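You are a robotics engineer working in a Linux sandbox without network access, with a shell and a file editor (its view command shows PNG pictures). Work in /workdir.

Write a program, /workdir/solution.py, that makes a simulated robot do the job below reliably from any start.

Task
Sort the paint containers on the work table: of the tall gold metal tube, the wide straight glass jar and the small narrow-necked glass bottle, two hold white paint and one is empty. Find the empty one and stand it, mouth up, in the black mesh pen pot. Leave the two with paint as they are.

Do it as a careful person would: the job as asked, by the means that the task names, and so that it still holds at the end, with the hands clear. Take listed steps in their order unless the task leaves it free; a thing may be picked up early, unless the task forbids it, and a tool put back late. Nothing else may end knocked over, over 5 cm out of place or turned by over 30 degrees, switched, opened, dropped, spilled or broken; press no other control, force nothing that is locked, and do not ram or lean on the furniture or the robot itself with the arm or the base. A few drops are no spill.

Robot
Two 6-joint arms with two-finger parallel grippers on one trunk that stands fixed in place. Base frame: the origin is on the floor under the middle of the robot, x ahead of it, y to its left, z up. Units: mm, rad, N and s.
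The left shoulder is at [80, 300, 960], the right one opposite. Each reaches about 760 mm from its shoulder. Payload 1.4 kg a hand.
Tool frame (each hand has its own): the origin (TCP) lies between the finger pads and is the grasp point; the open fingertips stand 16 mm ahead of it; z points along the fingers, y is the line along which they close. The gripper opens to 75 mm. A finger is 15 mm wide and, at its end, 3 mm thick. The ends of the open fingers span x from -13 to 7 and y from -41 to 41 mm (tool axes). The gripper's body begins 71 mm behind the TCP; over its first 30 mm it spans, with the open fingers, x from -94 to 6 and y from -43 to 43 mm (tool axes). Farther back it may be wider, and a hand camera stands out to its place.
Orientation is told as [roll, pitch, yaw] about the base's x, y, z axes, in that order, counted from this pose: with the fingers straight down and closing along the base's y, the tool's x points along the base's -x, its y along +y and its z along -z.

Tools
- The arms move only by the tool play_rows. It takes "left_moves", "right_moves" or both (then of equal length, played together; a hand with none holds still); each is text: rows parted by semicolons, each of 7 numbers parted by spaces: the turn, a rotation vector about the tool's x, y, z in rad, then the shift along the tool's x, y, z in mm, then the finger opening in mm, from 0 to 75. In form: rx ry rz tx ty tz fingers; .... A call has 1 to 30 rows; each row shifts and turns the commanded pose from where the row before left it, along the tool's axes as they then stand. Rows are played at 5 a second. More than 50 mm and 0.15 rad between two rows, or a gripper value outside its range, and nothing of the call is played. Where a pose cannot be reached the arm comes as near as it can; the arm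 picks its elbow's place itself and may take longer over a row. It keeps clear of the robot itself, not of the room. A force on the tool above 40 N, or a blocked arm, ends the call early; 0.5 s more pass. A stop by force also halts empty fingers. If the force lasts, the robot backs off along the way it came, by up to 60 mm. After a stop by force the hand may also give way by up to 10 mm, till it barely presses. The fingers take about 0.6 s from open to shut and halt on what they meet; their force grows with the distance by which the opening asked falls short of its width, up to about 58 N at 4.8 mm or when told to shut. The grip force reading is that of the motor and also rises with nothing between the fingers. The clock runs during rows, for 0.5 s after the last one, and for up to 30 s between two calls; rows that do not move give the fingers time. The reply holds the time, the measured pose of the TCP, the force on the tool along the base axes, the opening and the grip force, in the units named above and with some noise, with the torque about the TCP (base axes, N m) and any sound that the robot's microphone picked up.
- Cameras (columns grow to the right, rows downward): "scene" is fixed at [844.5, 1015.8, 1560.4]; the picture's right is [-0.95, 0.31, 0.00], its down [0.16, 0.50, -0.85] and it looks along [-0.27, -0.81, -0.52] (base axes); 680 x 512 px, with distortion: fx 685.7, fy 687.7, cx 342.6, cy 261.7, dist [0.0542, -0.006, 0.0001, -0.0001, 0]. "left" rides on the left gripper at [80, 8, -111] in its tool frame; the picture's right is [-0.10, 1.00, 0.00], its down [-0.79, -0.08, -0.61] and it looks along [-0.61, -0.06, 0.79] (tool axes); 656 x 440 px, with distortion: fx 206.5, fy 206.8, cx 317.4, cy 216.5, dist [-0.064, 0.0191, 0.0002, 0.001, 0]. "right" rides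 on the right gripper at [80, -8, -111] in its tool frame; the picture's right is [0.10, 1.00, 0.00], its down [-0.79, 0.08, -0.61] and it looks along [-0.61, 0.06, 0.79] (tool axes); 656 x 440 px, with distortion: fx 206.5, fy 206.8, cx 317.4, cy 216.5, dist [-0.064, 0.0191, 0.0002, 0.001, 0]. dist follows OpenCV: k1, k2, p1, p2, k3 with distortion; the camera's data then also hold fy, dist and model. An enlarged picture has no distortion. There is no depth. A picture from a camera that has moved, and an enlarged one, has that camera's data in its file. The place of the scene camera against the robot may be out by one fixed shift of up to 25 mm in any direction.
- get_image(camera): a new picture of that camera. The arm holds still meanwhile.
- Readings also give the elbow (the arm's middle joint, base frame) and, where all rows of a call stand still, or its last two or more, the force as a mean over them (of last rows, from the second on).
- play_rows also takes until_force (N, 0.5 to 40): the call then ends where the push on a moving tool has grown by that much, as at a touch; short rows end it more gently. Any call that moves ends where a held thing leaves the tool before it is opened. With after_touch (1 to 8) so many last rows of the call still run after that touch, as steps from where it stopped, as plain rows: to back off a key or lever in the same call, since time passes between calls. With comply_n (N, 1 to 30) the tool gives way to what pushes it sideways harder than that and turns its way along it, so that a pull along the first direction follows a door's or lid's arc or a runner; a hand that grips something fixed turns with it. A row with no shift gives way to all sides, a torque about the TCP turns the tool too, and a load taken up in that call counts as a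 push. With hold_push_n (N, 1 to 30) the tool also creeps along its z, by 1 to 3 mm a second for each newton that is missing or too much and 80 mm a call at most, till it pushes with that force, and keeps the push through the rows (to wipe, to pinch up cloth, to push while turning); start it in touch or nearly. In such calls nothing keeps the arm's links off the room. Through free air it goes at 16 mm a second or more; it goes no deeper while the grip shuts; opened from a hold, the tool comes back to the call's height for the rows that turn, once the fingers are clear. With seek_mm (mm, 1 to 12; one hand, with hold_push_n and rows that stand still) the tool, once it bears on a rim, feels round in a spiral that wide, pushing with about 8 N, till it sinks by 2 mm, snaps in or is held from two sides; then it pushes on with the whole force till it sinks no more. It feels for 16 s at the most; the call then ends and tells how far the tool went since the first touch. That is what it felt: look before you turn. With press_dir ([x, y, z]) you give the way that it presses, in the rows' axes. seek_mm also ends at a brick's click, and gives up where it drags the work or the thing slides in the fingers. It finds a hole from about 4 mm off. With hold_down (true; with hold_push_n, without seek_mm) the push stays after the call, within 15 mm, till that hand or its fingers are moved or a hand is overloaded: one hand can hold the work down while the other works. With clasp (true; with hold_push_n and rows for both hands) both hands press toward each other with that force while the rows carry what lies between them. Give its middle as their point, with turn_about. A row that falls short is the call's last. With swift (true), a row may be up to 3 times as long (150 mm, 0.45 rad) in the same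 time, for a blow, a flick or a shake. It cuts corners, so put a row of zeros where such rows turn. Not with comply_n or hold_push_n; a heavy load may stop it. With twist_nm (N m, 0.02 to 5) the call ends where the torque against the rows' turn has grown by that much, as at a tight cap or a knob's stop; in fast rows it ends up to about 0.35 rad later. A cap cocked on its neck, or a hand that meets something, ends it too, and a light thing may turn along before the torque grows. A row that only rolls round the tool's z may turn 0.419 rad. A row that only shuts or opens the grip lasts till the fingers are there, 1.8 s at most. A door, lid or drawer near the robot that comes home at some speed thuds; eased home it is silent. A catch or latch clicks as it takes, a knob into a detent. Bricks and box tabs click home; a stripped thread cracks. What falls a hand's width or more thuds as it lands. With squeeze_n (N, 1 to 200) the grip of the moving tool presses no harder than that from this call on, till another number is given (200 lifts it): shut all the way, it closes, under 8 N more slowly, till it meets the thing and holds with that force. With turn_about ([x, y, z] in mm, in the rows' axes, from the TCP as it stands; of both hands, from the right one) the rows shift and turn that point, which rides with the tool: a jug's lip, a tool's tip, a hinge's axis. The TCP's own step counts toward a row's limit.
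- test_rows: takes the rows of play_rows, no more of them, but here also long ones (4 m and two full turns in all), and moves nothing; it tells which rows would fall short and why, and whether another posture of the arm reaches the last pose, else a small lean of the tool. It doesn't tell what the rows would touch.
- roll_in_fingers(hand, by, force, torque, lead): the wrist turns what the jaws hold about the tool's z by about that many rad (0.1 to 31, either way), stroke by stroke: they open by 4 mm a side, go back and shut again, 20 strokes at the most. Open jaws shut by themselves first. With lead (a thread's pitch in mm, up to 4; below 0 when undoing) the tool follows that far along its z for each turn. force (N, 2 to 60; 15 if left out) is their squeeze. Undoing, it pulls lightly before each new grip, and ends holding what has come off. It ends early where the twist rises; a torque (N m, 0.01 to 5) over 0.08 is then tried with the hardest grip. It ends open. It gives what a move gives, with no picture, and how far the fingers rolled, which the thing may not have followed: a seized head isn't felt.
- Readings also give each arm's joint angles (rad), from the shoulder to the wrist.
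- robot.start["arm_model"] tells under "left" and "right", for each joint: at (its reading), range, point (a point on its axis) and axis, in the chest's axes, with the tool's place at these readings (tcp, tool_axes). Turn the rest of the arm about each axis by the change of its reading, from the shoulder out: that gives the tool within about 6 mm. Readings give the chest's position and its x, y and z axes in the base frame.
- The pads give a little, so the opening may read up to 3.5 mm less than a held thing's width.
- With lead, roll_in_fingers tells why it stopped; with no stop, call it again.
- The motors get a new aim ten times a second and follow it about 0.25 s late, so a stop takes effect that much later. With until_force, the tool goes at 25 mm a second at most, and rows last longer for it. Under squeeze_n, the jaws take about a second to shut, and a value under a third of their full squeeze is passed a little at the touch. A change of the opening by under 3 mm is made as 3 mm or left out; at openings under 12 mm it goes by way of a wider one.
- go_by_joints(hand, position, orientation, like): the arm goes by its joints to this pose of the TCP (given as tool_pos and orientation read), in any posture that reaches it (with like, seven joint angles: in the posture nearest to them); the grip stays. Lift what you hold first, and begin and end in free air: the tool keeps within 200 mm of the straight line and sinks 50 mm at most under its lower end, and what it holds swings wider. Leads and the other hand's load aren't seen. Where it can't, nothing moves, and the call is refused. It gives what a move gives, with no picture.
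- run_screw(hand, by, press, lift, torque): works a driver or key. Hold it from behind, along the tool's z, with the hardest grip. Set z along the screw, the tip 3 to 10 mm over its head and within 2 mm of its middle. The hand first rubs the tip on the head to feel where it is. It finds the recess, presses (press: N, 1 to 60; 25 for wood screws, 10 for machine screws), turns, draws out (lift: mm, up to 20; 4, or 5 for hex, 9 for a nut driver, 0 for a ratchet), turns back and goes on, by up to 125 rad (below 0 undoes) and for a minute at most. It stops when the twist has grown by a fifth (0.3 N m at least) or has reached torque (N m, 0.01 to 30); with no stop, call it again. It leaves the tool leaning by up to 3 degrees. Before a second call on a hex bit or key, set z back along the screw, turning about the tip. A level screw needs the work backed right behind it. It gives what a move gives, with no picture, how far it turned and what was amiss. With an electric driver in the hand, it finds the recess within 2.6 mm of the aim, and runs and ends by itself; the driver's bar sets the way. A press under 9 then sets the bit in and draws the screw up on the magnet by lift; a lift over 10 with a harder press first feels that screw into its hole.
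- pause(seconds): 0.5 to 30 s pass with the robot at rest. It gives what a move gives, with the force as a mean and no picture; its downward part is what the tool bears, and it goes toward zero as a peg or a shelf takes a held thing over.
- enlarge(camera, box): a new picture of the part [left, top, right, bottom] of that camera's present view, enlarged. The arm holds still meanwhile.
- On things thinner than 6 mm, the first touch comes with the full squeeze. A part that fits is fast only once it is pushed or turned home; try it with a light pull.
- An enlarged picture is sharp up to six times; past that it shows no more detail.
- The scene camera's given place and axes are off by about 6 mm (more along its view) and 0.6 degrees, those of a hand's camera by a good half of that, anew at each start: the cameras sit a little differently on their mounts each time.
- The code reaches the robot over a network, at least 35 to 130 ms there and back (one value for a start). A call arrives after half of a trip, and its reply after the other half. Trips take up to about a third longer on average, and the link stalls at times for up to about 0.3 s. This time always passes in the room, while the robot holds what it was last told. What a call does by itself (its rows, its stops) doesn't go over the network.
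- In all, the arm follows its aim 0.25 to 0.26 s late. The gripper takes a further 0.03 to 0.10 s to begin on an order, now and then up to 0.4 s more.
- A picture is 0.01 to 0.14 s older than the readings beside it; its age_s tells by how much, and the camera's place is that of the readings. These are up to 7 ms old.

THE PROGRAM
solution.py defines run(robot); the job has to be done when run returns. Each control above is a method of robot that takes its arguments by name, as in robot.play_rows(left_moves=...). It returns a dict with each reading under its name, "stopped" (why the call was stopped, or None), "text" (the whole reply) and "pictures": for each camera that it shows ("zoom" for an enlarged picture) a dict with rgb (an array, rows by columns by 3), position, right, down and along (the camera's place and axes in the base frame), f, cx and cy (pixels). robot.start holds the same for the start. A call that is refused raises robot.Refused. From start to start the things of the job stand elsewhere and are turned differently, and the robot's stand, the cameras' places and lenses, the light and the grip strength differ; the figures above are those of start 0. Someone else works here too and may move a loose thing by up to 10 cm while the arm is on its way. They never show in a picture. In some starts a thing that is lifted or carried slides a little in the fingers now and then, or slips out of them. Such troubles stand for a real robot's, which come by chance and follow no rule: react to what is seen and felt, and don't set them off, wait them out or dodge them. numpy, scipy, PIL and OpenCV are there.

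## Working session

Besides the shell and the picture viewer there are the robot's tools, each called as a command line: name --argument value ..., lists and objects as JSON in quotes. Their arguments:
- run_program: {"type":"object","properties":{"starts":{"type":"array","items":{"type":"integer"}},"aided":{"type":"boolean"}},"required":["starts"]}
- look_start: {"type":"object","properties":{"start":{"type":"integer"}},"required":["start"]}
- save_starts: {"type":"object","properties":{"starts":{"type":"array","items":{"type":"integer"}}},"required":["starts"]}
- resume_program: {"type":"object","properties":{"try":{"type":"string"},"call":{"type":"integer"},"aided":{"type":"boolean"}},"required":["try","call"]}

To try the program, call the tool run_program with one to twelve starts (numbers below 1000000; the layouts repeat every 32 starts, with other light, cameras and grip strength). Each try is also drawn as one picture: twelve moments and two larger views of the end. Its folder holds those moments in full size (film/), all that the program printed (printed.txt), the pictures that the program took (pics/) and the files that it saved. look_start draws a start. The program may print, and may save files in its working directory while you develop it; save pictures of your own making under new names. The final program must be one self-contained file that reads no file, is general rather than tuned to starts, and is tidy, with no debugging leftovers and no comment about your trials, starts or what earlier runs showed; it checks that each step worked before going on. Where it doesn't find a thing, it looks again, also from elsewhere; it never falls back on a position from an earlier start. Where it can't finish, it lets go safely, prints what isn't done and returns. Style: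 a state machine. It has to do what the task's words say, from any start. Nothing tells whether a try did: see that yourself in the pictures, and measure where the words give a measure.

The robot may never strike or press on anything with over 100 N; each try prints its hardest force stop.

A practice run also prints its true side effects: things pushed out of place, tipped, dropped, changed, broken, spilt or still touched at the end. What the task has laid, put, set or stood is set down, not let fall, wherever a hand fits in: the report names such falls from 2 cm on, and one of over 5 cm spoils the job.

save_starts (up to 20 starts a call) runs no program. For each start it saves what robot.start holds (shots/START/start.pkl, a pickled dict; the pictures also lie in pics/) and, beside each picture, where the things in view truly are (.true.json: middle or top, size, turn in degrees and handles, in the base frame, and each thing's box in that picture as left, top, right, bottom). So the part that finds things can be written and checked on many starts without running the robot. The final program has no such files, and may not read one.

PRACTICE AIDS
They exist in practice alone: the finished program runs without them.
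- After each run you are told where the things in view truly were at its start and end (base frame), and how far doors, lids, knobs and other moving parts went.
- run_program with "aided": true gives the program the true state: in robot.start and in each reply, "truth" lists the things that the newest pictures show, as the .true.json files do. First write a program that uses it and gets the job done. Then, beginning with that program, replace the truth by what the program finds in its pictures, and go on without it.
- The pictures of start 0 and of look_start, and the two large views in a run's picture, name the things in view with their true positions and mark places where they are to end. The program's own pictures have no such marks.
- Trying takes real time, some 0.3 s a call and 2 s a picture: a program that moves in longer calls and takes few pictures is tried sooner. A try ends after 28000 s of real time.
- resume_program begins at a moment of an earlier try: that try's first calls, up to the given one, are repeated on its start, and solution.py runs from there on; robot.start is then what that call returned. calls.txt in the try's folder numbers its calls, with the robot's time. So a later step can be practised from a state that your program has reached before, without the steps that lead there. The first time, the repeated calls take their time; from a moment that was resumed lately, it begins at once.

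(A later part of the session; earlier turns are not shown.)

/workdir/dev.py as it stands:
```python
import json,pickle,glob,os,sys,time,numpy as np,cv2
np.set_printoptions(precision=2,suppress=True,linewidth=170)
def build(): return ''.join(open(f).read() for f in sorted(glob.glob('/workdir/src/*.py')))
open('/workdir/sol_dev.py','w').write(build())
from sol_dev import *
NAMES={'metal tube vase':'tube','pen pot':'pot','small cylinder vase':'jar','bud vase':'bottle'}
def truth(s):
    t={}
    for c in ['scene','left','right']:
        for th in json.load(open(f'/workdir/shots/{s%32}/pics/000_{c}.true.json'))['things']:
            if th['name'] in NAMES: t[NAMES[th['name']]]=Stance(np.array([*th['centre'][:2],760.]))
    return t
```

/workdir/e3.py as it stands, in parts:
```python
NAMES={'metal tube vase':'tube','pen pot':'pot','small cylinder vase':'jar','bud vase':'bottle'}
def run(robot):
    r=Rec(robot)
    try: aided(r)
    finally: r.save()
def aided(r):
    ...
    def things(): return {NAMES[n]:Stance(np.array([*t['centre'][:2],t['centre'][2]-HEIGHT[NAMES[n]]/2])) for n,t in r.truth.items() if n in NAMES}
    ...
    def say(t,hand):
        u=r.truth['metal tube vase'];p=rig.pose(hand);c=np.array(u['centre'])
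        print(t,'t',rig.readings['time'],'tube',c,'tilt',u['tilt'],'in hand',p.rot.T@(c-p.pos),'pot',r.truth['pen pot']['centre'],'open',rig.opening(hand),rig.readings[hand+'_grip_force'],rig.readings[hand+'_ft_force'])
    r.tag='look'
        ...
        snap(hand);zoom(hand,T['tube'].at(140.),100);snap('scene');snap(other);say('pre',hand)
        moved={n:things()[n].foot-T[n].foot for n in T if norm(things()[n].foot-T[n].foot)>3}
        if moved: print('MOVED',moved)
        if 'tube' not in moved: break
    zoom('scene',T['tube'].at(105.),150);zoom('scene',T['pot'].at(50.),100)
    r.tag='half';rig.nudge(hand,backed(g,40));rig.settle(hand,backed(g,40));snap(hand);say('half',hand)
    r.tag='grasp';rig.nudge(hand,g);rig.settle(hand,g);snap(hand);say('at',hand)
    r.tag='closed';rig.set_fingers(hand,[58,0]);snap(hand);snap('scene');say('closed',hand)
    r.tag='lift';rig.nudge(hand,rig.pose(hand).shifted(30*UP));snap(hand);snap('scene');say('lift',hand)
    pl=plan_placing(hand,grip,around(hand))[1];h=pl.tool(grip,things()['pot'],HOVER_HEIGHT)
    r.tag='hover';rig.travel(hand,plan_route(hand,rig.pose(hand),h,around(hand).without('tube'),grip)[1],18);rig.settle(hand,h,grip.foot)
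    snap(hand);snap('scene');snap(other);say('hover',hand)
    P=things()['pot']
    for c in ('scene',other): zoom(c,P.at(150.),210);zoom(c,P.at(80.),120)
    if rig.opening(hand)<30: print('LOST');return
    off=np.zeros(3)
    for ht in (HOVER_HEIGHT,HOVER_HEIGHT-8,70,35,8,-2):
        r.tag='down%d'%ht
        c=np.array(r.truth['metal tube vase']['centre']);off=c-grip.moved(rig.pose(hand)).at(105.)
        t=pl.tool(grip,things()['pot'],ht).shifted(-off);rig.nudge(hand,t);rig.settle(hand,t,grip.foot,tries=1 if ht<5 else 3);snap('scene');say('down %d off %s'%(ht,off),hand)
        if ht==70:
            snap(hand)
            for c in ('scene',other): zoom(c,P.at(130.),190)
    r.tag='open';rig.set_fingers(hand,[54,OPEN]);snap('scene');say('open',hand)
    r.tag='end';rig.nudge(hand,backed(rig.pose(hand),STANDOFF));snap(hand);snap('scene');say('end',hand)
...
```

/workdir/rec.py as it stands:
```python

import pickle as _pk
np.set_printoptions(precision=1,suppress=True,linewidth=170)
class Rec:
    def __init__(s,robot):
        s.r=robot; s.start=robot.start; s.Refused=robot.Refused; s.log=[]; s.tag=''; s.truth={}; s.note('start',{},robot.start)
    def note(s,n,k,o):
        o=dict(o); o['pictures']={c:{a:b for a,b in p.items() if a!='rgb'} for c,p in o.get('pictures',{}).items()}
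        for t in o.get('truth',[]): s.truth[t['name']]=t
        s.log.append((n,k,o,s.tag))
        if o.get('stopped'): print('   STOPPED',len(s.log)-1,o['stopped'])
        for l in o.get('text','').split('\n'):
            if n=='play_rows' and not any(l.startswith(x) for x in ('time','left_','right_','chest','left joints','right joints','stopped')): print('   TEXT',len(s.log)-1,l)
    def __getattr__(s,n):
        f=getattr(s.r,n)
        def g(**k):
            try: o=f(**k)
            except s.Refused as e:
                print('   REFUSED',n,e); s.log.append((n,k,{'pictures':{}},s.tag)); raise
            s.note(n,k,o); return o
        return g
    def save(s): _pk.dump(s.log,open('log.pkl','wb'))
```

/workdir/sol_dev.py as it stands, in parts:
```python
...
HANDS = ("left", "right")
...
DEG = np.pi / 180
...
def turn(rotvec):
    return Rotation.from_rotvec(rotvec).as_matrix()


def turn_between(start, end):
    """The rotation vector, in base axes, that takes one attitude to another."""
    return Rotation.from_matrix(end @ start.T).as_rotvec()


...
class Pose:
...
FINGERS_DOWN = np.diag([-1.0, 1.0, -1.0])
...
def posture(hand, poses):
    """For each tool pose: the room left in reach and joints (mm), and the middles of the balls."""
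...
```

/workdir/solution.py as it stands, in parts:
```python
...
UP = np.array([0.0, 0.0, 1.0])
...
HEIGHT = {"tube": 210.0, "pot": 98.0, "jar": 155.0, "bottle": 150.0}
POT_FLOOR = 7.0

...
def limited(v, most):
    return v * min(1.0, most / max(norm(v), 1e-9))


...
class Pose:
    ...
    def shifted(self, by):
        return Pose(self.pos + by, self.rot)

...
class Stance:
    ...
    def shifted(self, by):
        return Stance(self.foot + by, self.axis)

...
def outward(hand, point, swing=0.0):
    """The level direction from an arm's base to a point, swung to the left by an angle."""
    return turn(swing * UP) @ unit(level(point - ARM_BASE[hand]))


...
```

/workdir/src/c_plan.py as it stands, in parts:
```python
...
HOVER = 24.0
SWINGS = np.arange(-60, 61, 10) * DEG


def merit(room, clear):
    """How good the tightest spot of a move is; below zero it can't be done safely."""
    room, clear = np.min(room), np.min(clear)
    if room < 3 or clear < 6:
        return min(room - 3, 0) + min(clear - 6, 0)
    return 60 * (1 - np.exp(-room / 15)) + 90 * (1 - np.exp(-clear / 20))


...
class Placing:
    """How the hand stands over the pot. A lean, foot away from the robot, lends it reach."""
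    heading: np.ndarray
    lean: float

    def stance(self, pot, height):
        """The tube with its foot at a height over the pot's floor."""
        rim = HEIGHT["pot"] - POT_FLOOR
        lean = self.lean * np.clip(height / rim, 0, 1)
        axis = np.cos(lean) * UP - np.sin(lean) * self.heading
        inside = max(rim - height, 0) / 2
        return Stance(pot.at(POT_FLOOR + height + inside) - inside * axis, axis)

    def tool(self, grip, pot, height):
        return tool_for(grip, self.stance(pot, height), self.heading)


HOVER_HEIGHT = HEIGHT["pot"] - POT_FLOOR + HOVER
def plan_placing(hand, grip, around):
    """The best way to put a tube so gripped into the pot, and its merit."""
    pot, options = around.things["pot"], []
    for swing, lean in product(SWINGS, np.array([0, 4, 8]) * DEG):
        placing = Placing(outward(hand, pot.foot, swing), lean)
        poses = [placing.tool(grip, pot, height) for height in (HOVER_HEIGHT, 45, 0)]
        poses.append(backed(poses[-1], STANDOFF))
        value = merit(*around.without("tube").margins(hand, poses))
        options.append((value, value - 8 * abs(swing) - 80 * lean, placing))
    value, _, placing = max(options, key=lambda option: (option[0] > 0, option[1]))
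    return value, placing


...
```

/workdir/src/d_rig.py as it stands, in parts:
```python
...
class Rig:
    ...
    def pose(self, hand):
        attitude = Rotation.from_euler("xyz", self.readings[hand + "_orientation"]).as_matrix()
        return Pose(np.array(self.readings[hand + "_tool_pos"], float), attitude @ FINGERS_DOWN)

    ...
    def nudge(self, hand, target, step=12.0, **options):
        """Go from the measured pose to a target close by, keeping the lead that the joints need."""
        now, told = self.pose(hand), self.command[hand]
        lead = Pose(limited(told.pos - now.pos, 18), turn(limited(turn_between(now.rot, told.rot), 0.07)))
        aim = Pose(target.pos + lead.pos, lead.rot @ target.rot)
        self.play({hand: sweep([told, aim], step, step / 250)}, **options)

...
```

run_program --starts '[0,7,23]' --aided true

```text
start 0: the program ran to its end; ended at 49 s after 75 calls; force stops 0; side effects: none; picture: runs/005_start0/film.png
truly, at the start (base frame, mm): metal tube vase middle [702.0, 143.0, 865.0], turned 58.0 degrees; pen pot middle [653.0, 15.0, 809.0], turned 17.0 degrees; bud vase middle [551.0, -195.0, 835.0], turned 14.0 degrees; small cylinder vase middle [502.0, 331.0, 837.0], turned 0.0 degrees; stapler arm middle [650.0, -201.0, 801.0], turned to -0.0 degrees (shut 0.0, open 9.0); stapler middle [650.0, -200.0, 776.0], turned -96.0 degrees; message card middle [720.0, 270.0, 760.0], its own corners [[779.0, 314.0, 760.0], [653.0, 301.0, 760.0], [661.0, 226.0, 760.0], [787.0, 239.0, 760.0]], 100% lying open; tape dispenser middle [740.0, -200.0, 796.0], turned -80.0 degrees
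truly, at the end (base frame, mm): metal tube vase middle [649.0, 8.0, 869.0], turned 45.0 degrees; pen pot middle [653.0, 15.0, 809.0], turned 17.0 degrees; bud vase middle [551.0, -195.0, 835.0], turned 14.0 degrees; small cylinder vase middle [502.0, 331.0, 837.0], turned 0.0 degrees; stapler arm middle [650.0, -201.0, 801.0], turned to -0.0 degrees (shut 0.0, open 9.0); stapler middle [650.0, -200.0, 776.0], turned -96.0 degrees; message card middle [720.0, 270.0, 760.0], its own corners [[779.0, 314.0, 760.0], [653.0, 301.0, 760.0], [661.0, 226.0, 760.0], [787.0, 239.0, 760.0]], 100% lying open; ball of twine middle [860.0, -70.0, 795.0], turned -90.0 degrees; tape dispenser middle [740.0, -200.0, 796.0], turned -80.0 degrees; small spray bottle middle [880.0, -220.0, 872.0], turned -180.0 degrees; small spray bottle trigger middle [911.0, -220.0, 940.0], turned to -0.0 degrees (shut 0.0, open 20.0)
truly, parts that move: stapler arm turns from 0 (shut) to 9 (open) degrees: -0 at the start, -0 to -0 on the way, -0 at the end; small spray bottle trigger turns from 0 (shut) to 20 (open) degrees: -0 at the start, -0 to -0 on the way, -0 at the end
left 25.0 planned centre in hand [60.7  0.  20.3]
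pre t 11.4 tube [702. 143. 865.] tilt 0 in hand [ 61.5  -0.1 105.1] pot [653.0, 15.0, 809.0] open 75.0 0.0 [-7.0, 2.3, -0.6]
half t 14.9 tube [702. 143. 865.] tilt 0 in hand [61.8 -0.  59.9] pot [653.0, 15.0, 809.0] open 75.0 0.0 [0.3, -0.5, 0.5]
at t 16.4 tube [702. 143. 865.] tilt 0 in hand [60.1  0.7 20.8] pot [653.0, 15.0, 809.0] open 75.0 0.0 [-7.3, 1.9, -0.3]
closed t 19.0 tube [701. 133. 866.] tilt 4 in hand [ 60.4 -11.1  21. ] pot [653.0, 15.0, 809.0] open 46.1 57.8 [-2.6, 0.0, -0.2]
lift t 20.5 tube [694. 135. 867.] tilt 5 in hand [ 61.8 -10.2  21.1] pot [653.0, 15.0, 809.0] open 46.1 58.0 [-1.2, -0.2, -3.7]
hover t 28.4 tube [643.   4. 983.] tilt 5 in hand [ 60.9 -14.5  22.4] pot [653.0, 15.0, 809.0] open 46.1 58.0 [2.6, -0.5, -1.0]
down 115 off [ -4.6 -13.9  -0.9] t 32.3 tube [644.  16. 976.] tilt 5 in hand [ 60.3 -17.5  22.1] pot [653.0, 15.0, 809.0] open 46.1 58.0 [8.6, -3.8, 0.4]
down 107 off [ -6.  -16.6  -0.2] t 35.6 tube [645.  18. 971.] tilt 6 in hand [ 60.8 -17.4  21.5] pot [653.0, 15.0, 809.0] open 46.0 58.2 [2.1, -1.6, -1.3]
down 70 off [ -6.6 -16.2  -0.4] t 39.3 tube [651.  18. 942.] tilt 5 in hand [ 60.7 -15.9  21.9] pot [653.0, 15.0, 809.0] open 46.0 58.0 [6.5, -2.4, 0.1]
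down 35 off [ -5.5 -14.9  -0.6] t 41.6 tube [651.  17. 907.] tilt 4 in hand [ 60.8 -14.8  21.9] pot [653.0, 15.0, 809.0] open 46.0 57.8 [-2.7, 1.0, 0.0]
down 8 off [ -5.2 -13.9  -0.7] t 43.7 tube [654.  17. 879.] tilt 4 in hand [ 61.6 -13.   21.9] pot [653.0, 15.0, 809.0] open 46.0 58.5 [-2.9, 2.7, -0.4]
down -2 off [ -4.6 -12.2  -1.4] t 44.6 tube [654.  16. 870.] tilt 4 in hand [ 61.5 -13.1  22.5] pot [653.0, 15.0, 809.0] open 46.0 57.9 [-6.0, 3.3, -0.1]
open t 46.8 tube [650.   9. 869.] tilt 0 in hand [ 69.2 -20.4  19.9] pot [653.0, 15.0, 809.0] open 75.0 0.1 [-1.9, 1.6, 0.3]
end t 49.0 tube [649.   8. 869.] tilt 0 in hand [ 69.5 -19.7 101. ] pot [653.0, 15.0, 809.0] open 75.0 0.0 [7.0, -2.4, -0.2]

start 7: the program ran to its end; ended at 47 s after 71 calls; force stops 0; side effects: none; picture: runs/005_start7/film.png
truly, at the start (base frame, mm): metal tube vase middle [536.0, -68.0, 865.0], turned -128.0 degrees; pen pot middle [735.0, -45.0, 809.0], turned 75.0 degrees; bud vase middle [564.0, -250.0, 835.0], turned -172.0 degrees; small cylinder vase middle [563.0, 283.0, 837.0], turned 92.0 degrees; stapler arm middle [650.0, -301.0, 801.0], turned to -0.0 degrees (shut 0.0, open 9.0); stapler middle [650.0, -300.0, 776.0], turned -96.0 degrees; tape dispenser middle [740.0, -300.0, 796.0], turned -80.0 degrees; message card middle [720.0, 170.0, 760.0], its own corners [[779.0, 214.0, 760.0], [653.0, 201.0, 760.0], [661.0, 126.0, 760.0], [787.0, 139.0, 760.0]], 100% lying open
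truly, at the end (base frame, mm): metal tube vase middle [733.0, -44.0, 869.0], turned -137.0 degrees; pen pot middle [735.0, -45.0, 809.0], turned 75.0 degrees; bud vase middle [564.0, -250.0, 835.0], turned -172.0 degrees; small cylinder vase middle [563.0, 283.0, 837.0], turned 92.0 degrees; ball of twine middle [860.0, -170.0, 795.0], turned -90.0 degrees; stapler arm middle [650.0, -301.0, 801.0], turned to -0.0 degrees (shut 0.0, open 9.0); tape dispenser middle [740.0, -300.0, 796.0], turned -80.0 degrees; stapler middle [650.0, -300.0, 776.0], turned -96.0 degrees; message card middle [720.0, 170.0, 760.0], its own corners [[779.0, 214.0, 760.0], [653.0, 201.0, 760.0], [661.0, 126.0, 760.0], [787.0, 139.0, 760.0]], 100% lying open; small spray bottle middle [880.0, -320.0, 872.0], turned -180.0 degrees; small spray bottle trigger middle [911.0, -320.0, 940.0], turned to -0.0 degrees (shut 0.0, open 20.0)
truly, parts that move: stapler arm turns from 0 (shut) to 9 (open) degrees: -0 at the start, -0 to -0 on the way, -0 at the end; small spray bottle trigger turns from 0 (shut) to 20 (open) degrees: -0 at the start, -0 to -0 on the way, -0 at the end
right 14.999999999999998 planned centre in hand [64.7  0.   9.3]
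pre t 10.0 tube [536. -68. 865.] tilt 0 in hand [66.3 -0.3 94.2] pot [735.0, -45.0, 809.0] open 74.9 0.2 [-0.8, 0.0, -0.1]
half t 12.9 tube [536. -68. 865.] tilt 0 in hand [64.  -0.7 49.4] pot [735.0, -45.0, 809.0] open 74.9 0.2 [-4.1, -2.3, -0.7]
at t 15.2 tube [536. -68. 865.] tilt 0 in hand [65.2 -0.3  8.7] pot [735.0, -45.0, 809.0] open 74.9 0.0 [0.8, 0.0, -1.0]
closed t 17.8 tube [533. -62. 865.] tilt 1 in hand [65.2  7.2  8.6] pot [735.0, -45.0, 809.0] open 46.1 52.3 [-2.4, -1.0, 0.7]
lift t 19.3 tube [523. -67. 866.] tilt 4 in hand [67.2  6.4  9.1] pot [735.0, -45.0, 809.0] open 46.1 51.5 [-0.2, -0.1, -5.3]
hover t 26.8 tube [716. -42. 978.] tilt 8 in hand [71.4  9.5  8.6] pot [735.0, -45.0, 809.0] open 46.1 51.4 [-8.5, -3.1, -3.0]
down 115 off [-4.8  8.3 -6.5] t 30.8 tube [721. -51. 985.] tilt 8 in hand [71.5  9.6  9. ] pot [735.0, -45.0, 809.0] open 46.1 51.9 [-2.7, -0.9, -1.3]
down 107 off [-4.5  8.5 -6.7] t 32.6 tube [722. -52. 978.] tilt 8 in hand [71.4  8.8  9. ] pot [735.0, -45.0, 809.0] open 46.1 51.7 [-4.3, -0.8, -2.3]
down 70 off [-4.2  7.8 -6.6] t 35.8 tube [726. -49. 941.] tilt 7 in hand [71.8  8.4  8.7] pot [735.0, -45.0, 809.0] open 46.1 51.6 [-4.5, -1.0, -1.5]
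down 35 off [-4.6  7.3 -6.9] t 38.2 tube [732. -48. 907.] tilt 4 in hand [72.9  6.7  8.5] pot [735.0, -45.0, 809.0] open 46.1 52.0 [-11.2, -3.9, -1.1]
down 8 off [-4.7  5.4 -7.8] t 40.3 tube [734. -47. 881.] tilt 1 in hand [73.1  5.9  8.2] pot [735.0, -45.0, 809.0] open 46.1 51.7 [-10.0, -4.1, -2.0]
down -2 off [-5.1  4.4 -7.9] t 41.2 tube [735. -46. 870.] tilt 1 in hand [73.7  5.1  8.1] pot [735.0, -45.0, 809.0] open 46.1 52.1 [-12.8, -4.8, -1.5]
open t 44.6 tube [733. -44. 869.] tilt 0 in hand [74.6  9.3  8. ] pot [735.0, -45.0, 809.0] open 74.9 0.0 [0.3, 0.0, 0.3]
end t 47.0 tube [733. -44. 869.] tilt 0 in hand [83.9  7.7 85. ] pot [735.0, -45.0, 809.0] open 74.9 0.1 [7.3, 2.9, -0.5]

start 23: the program crashed; ended at 44 s after 66 calls; force stops 1, the hardest at 40 N; side effects: gold vase is still touched; picture: runs/005_start23/film.png
truly, at the start (base frame, mm): metal tube vase middle [563.0, 170.0, 865.0], turned 170.0 degrees; pen pot middle [760.0, 27.0, 809.0], turned -125.0 degrees; bud vase middle [573.0, 47.0, 835.0], turned 19.0 degrees; small cylinder vase middle [602.0, 378.0, 837.0], turned 160.0 degrees; stapler arm middle [700.0, -201.0, 801.0], turned to -0.0 degrees (shut 0.0, open 9.0); stapler middle [700.0, -200.0, 776.0], turned -96.0 degrees; message card middle [770.0, 270.0, 760.0], its own corners [[829.0, 314.0, 760.0], [703.0, 301.0, 760.0], [711.0, 226.0, 760.0], [837.0, 239.0, 760.0]], 100% lying open; tape dispenser middle [790.0, -200.0, 796.0], turned -80.0 degrees
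truly, at the end (base frame, mm): metal tube vase middle [750.0, 31.0, 869.0], turned 174.0 degrees; pen pot middle [758.0, 28.0, 809.0], turned -125.0 degrees; bud vase middle [573.0, 47.0, 835.0], turned 19.0 degrees; small cylinder vase middle [602.0, 378.0, 837.0], turned 160.0 degrees; ball of twine middle [910.0, -70.0, 795.0], turned -90.0 degrees; stapler arm middle [700.0, -201.0, 801.0], turned to -0.0 degrees (shut 0.0, open 9.0); tape dispenser middle [790.0, -200.0, 796.0], turned -80.0 degrees; stapler middle [700.0, -200.0, 776.0], turned -96.0 degrees; message card middle [770.0, 270.0, 760.0], its own corners [[829.0, 314.0, 760.0], [703.0, 301.0, 760.0], [711.0, 226.0, 760.0], [837.0, 239.0, 760.0]], 100% lying open; small spray bottle middle [930.0, -220.0, 872.0], turned -180.0 degrees; small spray bottle trigger middle [961.0, -220.0, 940.0], turned to -0.0 degrees (shut 0.0, open 20.0); coin middle [930.0, 360.0, 761.0], turned -90.0 degrees; long-stemmed rose middle [1441.0, -44.0, 782.0], turned -180.0 degrees; long-stemmed rose middle [1445.0, 109.0, 783.0], turned -180.0 degrees
truly, parts that move: stapler arm turns from 0 (shut) to 9 (open) degrees: -0 at the start, -0 to -0 on the way, -0 at the end; small spray bottle trigger turns from 0 (shut) to 20 (open) degrees: -0 at the start, -0 to -0 on the way, -0 at the end
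46.7 54.2 [0.7, -0.3, -4.5]
hover t 25.1 tube [750.  45. 977.] tilt 6 in hand [75.7  9.3 -5.7] pot [760.0, 27.0, 809.0] open 45.8 50.4 [-2.0, 0.7, -0.4]
down 115 off [ 2.1  9.6 -9.1] t 28.9 tube [747.  34. 980.] tilt 6 in hand [76.6 10.2 -6.5] pot [760.0, 27.0, 809.0] open 45.8 49.8 [-4.8, 1.9, -1.3]
down 107 off [  1.9  10.7 -10. ] t 32.4 tube [748.  33. 969.] tilt 7 in hand [77.4  8.5 -5.7] pot [760.0, 27.0, 809.0] open 45.8 50.1 [6.9, -2.8, -2.4]
down 70 off [  2.    8.8 -10.8] t 35.8 tube [752.  32. 944.] tilt 5 in hand [75.3  8.4 -5.5] pot [760.0, 27.0, 809.0] open 45.8 49.8 [-8.3, 3.3, -2.0]
down 35 off [ 1.7  8.8 -8.6] t 38.2 tube [756.  32. 907.] tilt 2 in hand [75.8 10.3 -7.2] pot [760.0, 27.0, 809.0] open 45.8 50.5 [-16.2, 6.6, -1.5]
down 8 off [ 0.9 11.6 -8.9] t 42.2 tube [752.  30. 870.] tilt 1 in hand [ 77.4   8.  -13.2] pot [760.0, 27.0, 809.0] open 44.9 54.5 [-11.2, 4.0, -2.4]
   STOPPED 66 stopped in row 1 (left hand): the force on the tool passed its limit at 40 N (the readings are from after the stop); the commanded pose is now the measured one
   TEXT 66 left hand out of reach, approached as far as the arm can: row 1 (row 1: the arm is stretched; short by 9.0 mm and 0.017 rad)
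   TEXT 66 stops so far: 1, the hardest at 40 N
Traceback (most recent call last):
  File "solution.py", line 492, in run
    try: aided(r)
         ~~~~~^^^
  File "solution.py", line 546, in aided
    t=pl.tool(grip,things()['pot'],ht).shifted(-off);rig.nudge(hand,t);rig.settle(hand,t,grip.foot,tries=1 if ht<5 else 3);snap('scene');say('down %d off %s'%(ht,off),hand)
                                                                       ~~~~~~~~~~^^^^^^^^^^^^^^^^^^^^^^^^^^^^^^^^^^^^^^^^^
  File "solution.py", line 455, in settle
    self.nudge(hand, now.toward(target, 0.8))
    ~~~~~~~~~~^^^^^^^^^^^^^^^^^^^^^^^^^^^^^^^
  File "solution.py", line 446, in nudge
    self.play({hand: sweep([told, aim], step, step / 250)}, **options)
    ~~~~~~~~~^^^^^^^^^^^^^^^^^^^^^^^^^^^^^^^^^^^^^^^^^^^^^^^^^^^^^^^^^
  File "solution.py", line 433, in play
    raise Stopped(reply["stopped"])
<run_path>.Stopped: stopped in row 1 (left hand): the force on the tool passed its limit at 40 N (the readings are from after the stop); the commanded pose is now the measured one
```

```bash
cd /workdir; cat > showlog.py <<'E'
from dev import *
def pose_of(o,h): return Pose(np.array(o[h+'_tool_pos'],float),Rotation.from_euler('xyz',o[h+'_orientation']).as_matrix()@FINGERS_DOWN)
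if __name__=='__main__':
    L=pickle.load(open(sys.argv[1]+'/log.pkl','rb'));a,b=int(sys.argv[2]),int(sys.argv[3])
    cmd={h:pose_of(L[0][2],h) for h in HANDS}
    for i,(n,k,o,tag) in enumerate(L):
        if n!='play_rows': continue
        for h in HANDS:
            if h+'_moves' not in k: continue
            rows=[np.array(r.split(),float) for r in k[h+'_moves'].split(';')]
            for r in rows: cmd[h]=cmd[h]@Pose(r[3:6],turn(r[:3]))
            p=pose_of(o,h)
            if a<=i<=b: print(i,tag,h[0],len(rows),'t%.1f'%o['time'],'pos',p.pos.round(0),'lead',(cmd[h].pos-p.pos).round(1),(turn_between(p.rot,cmd[h].rot)/DEG).round(1),'F',o[h+'_ft_force'],'q',np.array(o[h+'_joint angles'])[[1,3,4]],'room %.0f'%posture(h,[p])[0][0],o[h+'_opening'])
            if o['stopped'] or 'out of reach' in o['text']: cmd[h]=p;print('   reset')
E
python3 showlog.py runs/005_start0 10 80; python3 showlog.py runs/005_start23 30 80
```

```text
10 pregrasp l 1 t10.6 pos [633. 160. 963.] lead [ 2.5 -2.7  0.4] [-0.3 -0.7  0.1] F [-4.3, 1.6, -0.4] q [ 0.53  1.61 -0.12] room 117 75.0
11 pregrasp l 1 t11.4 pos [635. 160. 965.] lead [ 1.9 -2.7 -0.5] [-0.3 -0.6  0.2] F [-7.0, 2.3, -0.6] q [ 0.53  1.61 -0.13] room 116 75.0
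18 half l 4 t13.3 pos [674. 150. 949.] lead [ 1.3 -2.7 -3.9] [-0.2  0.3  0. ] F [-11.2, 1.9, -0.6] q [ 0.7   1.41 -0.12] room 86 75.0
19 half l 1 t14.1 pos [675. 149. 948.] lead [ 0.2 -1.6 -5.5] [-0.   0.5 -0.2] F [-5.8, 1.2, -0.7] q [ 0.71  1.4  -0.1 ] room 84 75.0
20 half l 1 t14.9 pos [674. 150. 946.] lead [-0.2 -1.7 -5.8] [ 0.   0.5 -0.2] F [0.3, -0.5, 0.5] q [ 0.71  1.4  -0.1 ] room 84 75.0
22 grasp l 4 t16.4 pos [708. 141. 928.] lead [ 0.6 -1.3 -5.5] [ 0.1  0.5 -0.2] F [-7.3, 1.9, -0.3] q [ 0.88  1.17 -0.04] room 55 75.0
24 closed l 1 t17.5 pos [708. 140. 928.] lead [ 0.7 -1.  -5.1] [ 0.1  0.5 -0.3] F [-6.0, 1.6, 0.8] q [ 0.88  1.17 -0.04] room 55 58.0
25 closed l 1 t19.0 pos [710. 142. 930.] lead [-0.8 -2.5 -6.9] [-0.2  0.8 -0.2] F [-2.6, 0.0, -0.2] q [ 0.88  1.16 -0.04] room 54 46.1
28 lift l 3 t20.5 pos [706. 142. 932.] lead [ 2.9 -2.8 21.2] [-0.8 -1.9 -0.1] F [-1.2, -0.2, -3.7] q [0.88 1.11 0.06] room 48 46.1
31 hover l 23 t26.0 pos [ 644.   21. 1038.] lead [ 4.4 -3.8 13.2] [-0.9 -2.3  0.1] F [-8.2, 4.1, -4.3] q [0.71 1.04 0.22] room 41 46.1
32 hover l 1 t26.8 pos [ 649.   18. 1046.] lead [ 3.3 -4.6 15.4] [-1.2 -2.9  0.2] F [-11.3, 5.1, -5.8] q [0.73 1.   0.23] room 37 46.1
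33 hover l 1 t27.6 pos [ 650.   16. 1048.] lead [ 2.  -3.8 17.6] [-1.2 -2.7 -0.1] F [-2.1, 1.4, -2.2] q [0.72 1.02 0.2 ] room 39 46.1
34 hover l 1 t28.4 pos [ 650.   17. 1048.] lead [ 1.1 -3.5 19.6] [-1.3 -2.7 -0.2] F [2.6, -0.5, -1.0] q [0.72 1.02 0.2 ] room 39 46.1
42 down115 l 2 t29.9 pos [ 652.   28. 1042.] lead [ 2.3  0.2 27.1] [-1.5 -3.5 -0.1] F [8.2, -3.6, -1.6] q [0.72 1.04 0.19] room 41 46.1
43 down115 l 1 t30.7 pos [ 652.   30. 1040.] lead [ 3.2  0.5 27.2] [-1.5 -3.8 -0.1] F [8.4, -5.0, 1.5] q [0.7  1.08 0.16] room 45 46.1
44 down115 l 1 t31.5 pos [ 652.   30. 1041.] lead [ 3.2  1.2 26.7] [-1.6 -3.5 -0.1] F [10.4, -5.4, 1.8] q [0.7  1.09 0.15] room 46 46.1
45 down115 l 1 t32.3 pos [ 652.   31. 1040.] lead [ 2.8  0.2 27.1] [-1.6 -3.5 -0. ] F [8.6, -3.8, 0.4] q [0.7  1.09 0.15] room 46 46.1
47 down107 l 1 t33.2 pos [ 654.   33. 1036.] lead [ 3.1  0.3 24.5] [-1.6 -3.4 -0.1] F [9.9, -4.5, 1.0] q [0.7  1.11 0.13] room 48 46.0
48 down107 l 1 t34.0 pos [ 654.   33. 1035.] lead [ 2.8  0.5 24.1] [-1.5 -3.3 -0.2] F [4.9, -3.1, 1.0] q [0.7  1.11 0.12] room 48 46.0
49 down107 l 1 t34.8 pos [ 654.   33. 1035.] lead [ 2.6  0.7 24. ] [-1.5 -3.2 -0.3] F [0.5, -0.4, -1.3] q [0.7  1.11 0.13] room 48 46.0
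50 down107 l 1 t35.6 pos [ 654.   33. 1035.] lead [ 2.7  0.8 23.9] [-1.3 -3.1  0. ] F [2.1, -1.6, -1.3] q [0.7  1.11 0.12] room 48 46.0
52 down70 l 3 t37.0 pos [ 655.   34. 1016.] lead [ 5.8 -1.3  7.7] [-1.1 -2.3 -0. ] F [-7.4, 3.6, -1.5] q [0.71 1.17 0.06] room 55 46.0
53 down70 l 1 t37.7 pos [657.  33. 999.] lead [ 6.6 -2.2 17. ] [-1.4 -2.9 -0. ] F [-4.0, 0.9, -1.6] q [0.74 1.17 0.06] room 54 46.0
54 down70 l 1 t38.5 pos [ 660.   32. 1006.] lead [ 4.7 -1.8 15. ] [-1.3 -2.6 -0. ] F [0.8, -0.2, -0.2] q [0.74 1.14 0.07] room 51 46.0
55 down70 l 1 t39.3 pos [ 660.   31. 1006.] lead [ 3.9 -1.5 14.7] [-1.2 -2.3 -0. ] F [6.5, -2.4, 0.1] q [0.74 1.15 0.06] room 52 46.0
60 down35 l 3 t40.9 pos [661.  31. 977.] lead [ 4.5 -3.8  9.5] [-1.2 -2.3  0.1] F [-3.4, 1.4, 0.2] q [0.78 1.17 0.03] room 55 46.0
61 down35 l 1 t41.6 pos [661.  28. 972.] lead [ 4.7 -3.3 10.3] [-1.3 -2.4  0.3] F [-2.7, 1.0, 0.0] q [0.79 1.17 0.02] room 55 46.0
63 down8 l 3 t42.9 pos [664.  27. 946.] lead [ 4.4 -4.   8.6] [-1.1 -2.   0.1] F [-2.9, 2.2, -0.2] q [ 0.83  1.19 -0.03] room 57 46.0
64 down8 l 1 t43.7 pos [665.  26. 944.] lead [ 3.8 -4.3  9.2] [-1.  -1.9 -0.1] F [-2.9, 2.7, -0.4] q [ 0.84  1.19 -0.03] room 56 46.0
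66 down-2 l 1 t44.6 pos [665.  25. 935.] lead [ 3.2 -5.5  9.1] [-1.1 -2.  -0.1] F [-6.0, 3.3, -0.1] q [ 0.86  1.18 -0.02] room 56 46.0
68 open l 1 t45.8 pos [666.  25. 937.] lead [ 2.5 -4.8  7.7] [-0.8 -1.8 -0.2] F [-5.2, 1.8, 0.0] q [ 0.86  1.18 -0.03] room 56 54.0
69 open l 1 t46.8 pos [667.  23. 940.] lead [ 0.6 -3.4  3.9] [-0.5 -0.7 -0.3] F [-1.9, 1.6, 0.3] q [ 0.85  1.18 -0.05] room 56 75.0
71 end l 8 t49.0 pos [599.  54. 973.] lead [-1.4 -0.4  5.4] [-0.4 -0.6 -0.1] F [7.0, -2.4, -0.2] q [ 0.52  1.61 -0.15] room 117 75.0
30 hover l 1 t24.3 pos [ 746.   37. 1050.] lead [ 2.9 -3.6 11.6] [-0.9 -2.1  0.2] F [-13.4, 3.9, -2.4] q [ 1.02  0.84 -0.33] room 23 45.8
31 hover l 1 t25.1 pos [ 747.   36. 1053.] lead [ 2.1 -3.7 11. ] [-1.1 -2.3 -0.1] F [-2.0, 0.7, -0.4] q [ 1.02  0.83 -0.33] room 22 45.8
39 down115 l 2 t26.4 pos [ 745.   26. 1060.] lead [ 1.3 -3.6 13. ] [-1.1 -2.2  0.2] F [-8.4, 2.7, -2.4] q [ 1.03  0.8  -0.31] room 20 45.8
40 down115 l 1 t27.2 pos [ 745.   25. 1060.] lead [ 0.3 -2.9 14.4] [-1.  -2.1 -0.1] F [-1.3, 1.0, -1.8] q [ 1.03  0.79 -0.31] room 20 45.8
41 down115 l 1 t27.9 pos [ 745.   25. 1059.] lead [-0.4 -2.5 17.2] [-1.  -2.3 -0.2] F [-1.0, -0.5, -1.5] q [ 1.03  0.79 -0.3 ] room 20 45.8
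42 down115 l 1 t28.9 pos [ 744.   24. 1057.] lead [-0.4 -0.9 21.6] [-1.1 -2.7 -0.2] F [-4.8, 1.9, -1.3] q [ 1.03  0.8  -0.3 ] room 20 45.8
44 down107 l 1 t29.7 pos [ 744.   25. 1042.] lead [-0.2 -1.  30.7] [-1.5 -3.8 -0.2] F [6.8, -2.0, -1.6] q [ 1.04  0.84 -0.34] room 23 45.8
45 down107 l 1 t30.4 pos [ 745.   25. 1043.] lead [-1.  -0.7 27. ] [-1.2 -3.3 -0.3] F [9.2, -3.2, -0.7] q [ 1.04  0.85 -0.38] room 24 45.8
46 down107 l 1 t31.2 pos [ 744.   24. 1043.] lead [-0.5 -0.3 27.8] [-1.2 -3.5 -0.1] F [-3.9, 1.1, -3.6] q [ 1.04  0.85 -0.37] room 24 45.8
47 down107 l 1 t32.4 pos [ 745.   25. 1047.] lead [-0.6 -0.7 23.7] [-1.1 -3.3  0.1] F [6.9, -2.8, -2.4] q [ 1.03  0.84 -0.37] room 24 45.8
49 down70 l 3 t33.6 pos [ 748.   23. 1027.] lead [ 2.  -0.6 10.3] [-0.6 -2.3  0. ] F [4.7, -1.2, -0.2] q [ 1.07  0.85 -0.38] room 24 45.8
50 down70 l 1 t34.3 pos [ 749.   24. 1014.] lead [ 2.2 -1.  16.5] [-0.7 -2.6 -0. ] F [-16.0, 5.4, -2.4] q [ 1.09  0.83 -0.37] room 23 45.8
51 down70 l 1 t35.1 pos [ 751.   23. 1021.] lead [ 1.6 -1.1 13.4] [-0.5 -2.3 -0.1] F [-8.9, 3.2, -2.4] q [ 1.09  0.81 -0.36] room 21 45.8
52 down70 l 1 t35.8 pos [ 751.   23. 1019.] lead [ 1.1 -1.  13.5] [-0.5 -2.1 -0.2] F [-8.3, 3.3, -2.0] q [ 1.09  0.81 -0.36] room 21 45.8
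57 down35 l 4 t37.4 pos [758.  19. 984.] lead [ 2.  -1.9 11.8] [-0.6 -2.2 -0.1] F [-11.0, 4.1, -0.1] q [ 1.19  0.71 -0.29] room 14 45.8
58 down35 l 1 t38.2 pos [759.  18. 982.] lead [ 1.5 -1.7 11.8] [-0.6 -2.1  0.1] F [-16.2, 6.6, -1.5] q [ 1.2   0.69 -0.29] room 13 45.8
60 down8 l 3 t39.5 pos [764.  12. 958.] lead [ 1.6 -2.   8.9] [-0.3 -1.5 -0.1] F [-15.2, 5.0, -0.8] q [ 1.3   0.56 -0.23] room 7 45.8
61 down8 l 1 t40.2 pos [765.  12. 953.] lead [ 1.5 -1.7 11.8] [-0.5 -2.  -0.1] F [-15.6, 5.6, -1.1] q [ 1.32  0.52 -0.19] room 5 45.8
62 down8 l 1 t41.3 pos [764.  12. 946.] lead [ 1.9 -1.5 20.7] [-0.8 -2.4 -0.3] F [1.1, -0.7, -3.3] q [ 1.32  0.54 -0.21] room 6 44.9
63 down8 l 1 t42.2 pos [764.  13. 946.] lead [ 1.6 -2.3 25.2] [-0.9 -2.7 -0.2] F [-11.2, 4.0, -2.4] q [ 1.32  0.56 -0.22] room 6 44.9
65 down-2 l 1 t43.0 pos [771.  10. 970.] lead [ 3.1 -2.  -5.9] [ 0.2  0.5 -0.2] F [-36.0, 13.1, 2.6] q [ 1.38  0.39 -0.16] room 1 44.7
66 down-2 l 2 t43.6 pos [770.  11. 967.] lead [  6.   -3.3 -22. ] [ 1.1  2.9 -0.2] F [-11.3, 5.4, -0.9] q [ 1.35  0.45 -0.2 ] room 3 44.7
   reset
```

```bash
cd /workdir; cat > an4.py <<'E'
from dev import *
def proj(pic,P):
    q=(np.atleast_2d(P)-pic['position'])@np.c_[pic['right'],pic['down'],pic['along']];x=q[:,:2]/q[:,2:];r2=(x*x).sum(1,keepdims=True);x=x*(1+pic['dist'][0]*r2+pic['dist'][1]*r2*r2)
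    return x*[pic['f'],pic['fy']]+[pic['cx'],pic['cy']]
rows=[]
for s in range(40):
    d=pickle.load(open(f'shots/{s}/start.pkl','rb'));pic=d['pictures']['scene'];T=truth(s)
    x=cv2.GaussianBlur(pic['rgb'].astype(np.float32),(0,0),1.5)
    def at(P):
        uv=proj(pic,P).round().astype(int);ok=(uv>=0).all(1)&(uv[:,0]<680)&(uv[:,1]<512)
        if not ok.any(): return [np.nan]*3
        L=np.log(x[uv[ok,1],uv[ok,0]]+8);return [np.exp(np.median(L.mean(1)))-8,np.median(L[:,0]-L[:,1]),np.median(L[:,1]-L[:,2])]
    G=np.array([(a,b,760.) for a in range(540,800,10) for b in range(-150,250,10)])
    rows.append(at(G)+at(T['jar'].at(np.array([50,60,70.])))+at(T['bottle'].at(np.array([20,25,30.])))+at(T['pot'].at(np.array([0,4.,8])))+at(T['tube'].at(np.linspace(30,180,9))))
rows=np.array(rows)
print('table | jar | bottle | potfloor | tube  (bright, RG, GB)')
for q in (0,10,50,90,100): print(q,np.nanpercentile(rows,q,axis=0))
print('rel to table')
rel=rows.copy()
for k in range(1,5): rel[:,3*k]/=rows[:,0];rel[:,3*k+1:3*k+3]-=rows[:,1:3]
for q in (0,10,50,90,100): print(q,np.nanpercentile(rel,q,axis=0))
E
python3 an4.py
python3 - <<'E'
import re
s=open('/workdir/src/a_head.py').read().replace('POT_FLOOR = 7.0','POT_FLOOR = 4.0');open('/workdir/src/a_head.py','w').write(s)
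s=open('/workdir/src/c_plan.py').read()
s=s.replace('''    heading: np.ndarray
    lean: float
''','''    heading: np.ndarray
    lean: float
    seated_lean: float
''').replace("lean = self.lean * np.clip(height / rim, 0, 1)","lean = np.interp(height, (0, rim), (self.seated_lean, self.lean))")
s=s.replace('''    for swing, lean in product(SWINGS, np.array([0, 4, 8]) * DEG):
        placing = Placing(outward(hand, pot.foot, swing), lean)''','''    for swing, (lean, seated_lean) in product(SWINGS, LEANS):
        placing = Placing(outward(hand, pot.foot, swing), lean, seated_lean)''')
s=s.replace("SWINGS = np.arange(-60, 61, 10) * DEG\n","SWINGS = np.arange(-60, 61, 10) * DEG\nLEANS = np.array([(0, 0), (4, 1), (7, 3), (10, 5)]) * DEG\n")
s=s.replace("60 * (1 - np.exp(-room / 15))","80 * (1 - np.exp(-room / 18))")
open('/workdir/src/c_plan.py','w').write(s)
s=open('/workdir/e3.py').read()
s=s.replace("def run(robot):\n","import builtins\nOUT=open('detail.txt','w')\ndef dprint(*a): builtins.print(*a,file=OUT,flush=True)\ndef run(robot):\n").replace("print(t,'t'","dprint(t,'t'")
s=s.replace("rig.pose(hand).shifted(30*UP));snap","rig.pose(hand).shifted(50*UP));snap").replace("h=pl.tool(grip,things()['pot'],HOVER_HEIGHT)","h=pl.tool(grip,things()['pot'],HOVER_HEIGHT+10)")
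s=s.replace("for ht in (HOVER_HEIGHT,HOVER_HEIGHT-8,70,35,8,-2):","for ht in (HOVER_HEIGHT,70,30,0):").replace("tries=1 if ht<5 else 3","tolerance=4,tries=0 if ht<5 else 1")
open('/workdir/e3.py','w').write(s)
s=open('/workdir/src/d_rig.py').read().replace("limited(told.pos - now.pos, 18)","limited(told.pos - now.pos, 30)");open('/workdir/src/d_rig.py','w').write(s)
E
cat src/*.py rec.py e3.py > solution.py
```

```text
table | jar | bottle | potfloor | tube  (bright, RG, GB)
0 [27.68  0.11 -0.01  2.89 -0.05 -0.04 22.85 -0.05 -0.02  3.22 -0.03 -0.08 14.7   0.15  0.52]
10 [ 30.99   0.12   0.06 104.4   -0.03   0.02  68.76  -0.01   0.02  19.62  -0.01  -0.02  19.26   0.17   0.57]
50 [ 36.97   0.18   0.09 150.54   0.02   0.05 134.55   0.02   0.05  26.24   0.04   0.03  31.45   0.3    0.65]
90 [ 42.57   0.21   0.12 164.74   0.04   0.08 163.65   0.05   0.08  33.84   0.08   0.08  57.61   0.37   0.73]
100 [ 45.28   0.23   0.13 177.87   0.33   0.77 191.13   0.28   0.87  43.1    0.28   0.31  61.2    0.39   0.77]
rel to table
0 [27.68  0.11 -0.01  0.07 -0.2  -0.06  0.7  -0.19 -0.07  0.1  -0.18 -0.11  0.44 -0.03  0.4 ]
10 [30.99  0.12  0.06  2.88 -0.19 -0.05  1.92 -0.19 -0.06  0.59 -0.16 -0.09  0.5  -0.01  0.49]
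50 [36.97  0.18  0.09  4.04 -0.17 -0.04  3.66 -0.16 -0.04  0.73 -0.14 -0.05  0.81  0.12  0.57]
90 [42.57  0.21  0.12  4.76 -0.14 -0.02  4.48 -0.14 -0.    0.91 -0.1  -0.01  1.54  0.19  0.65]
100 [45.28  0.23  0.13  5.22  0.13  0.66  4.96  0.06  0.74  1.08  0.08  0.22  1.6   0.21  0.68]
```

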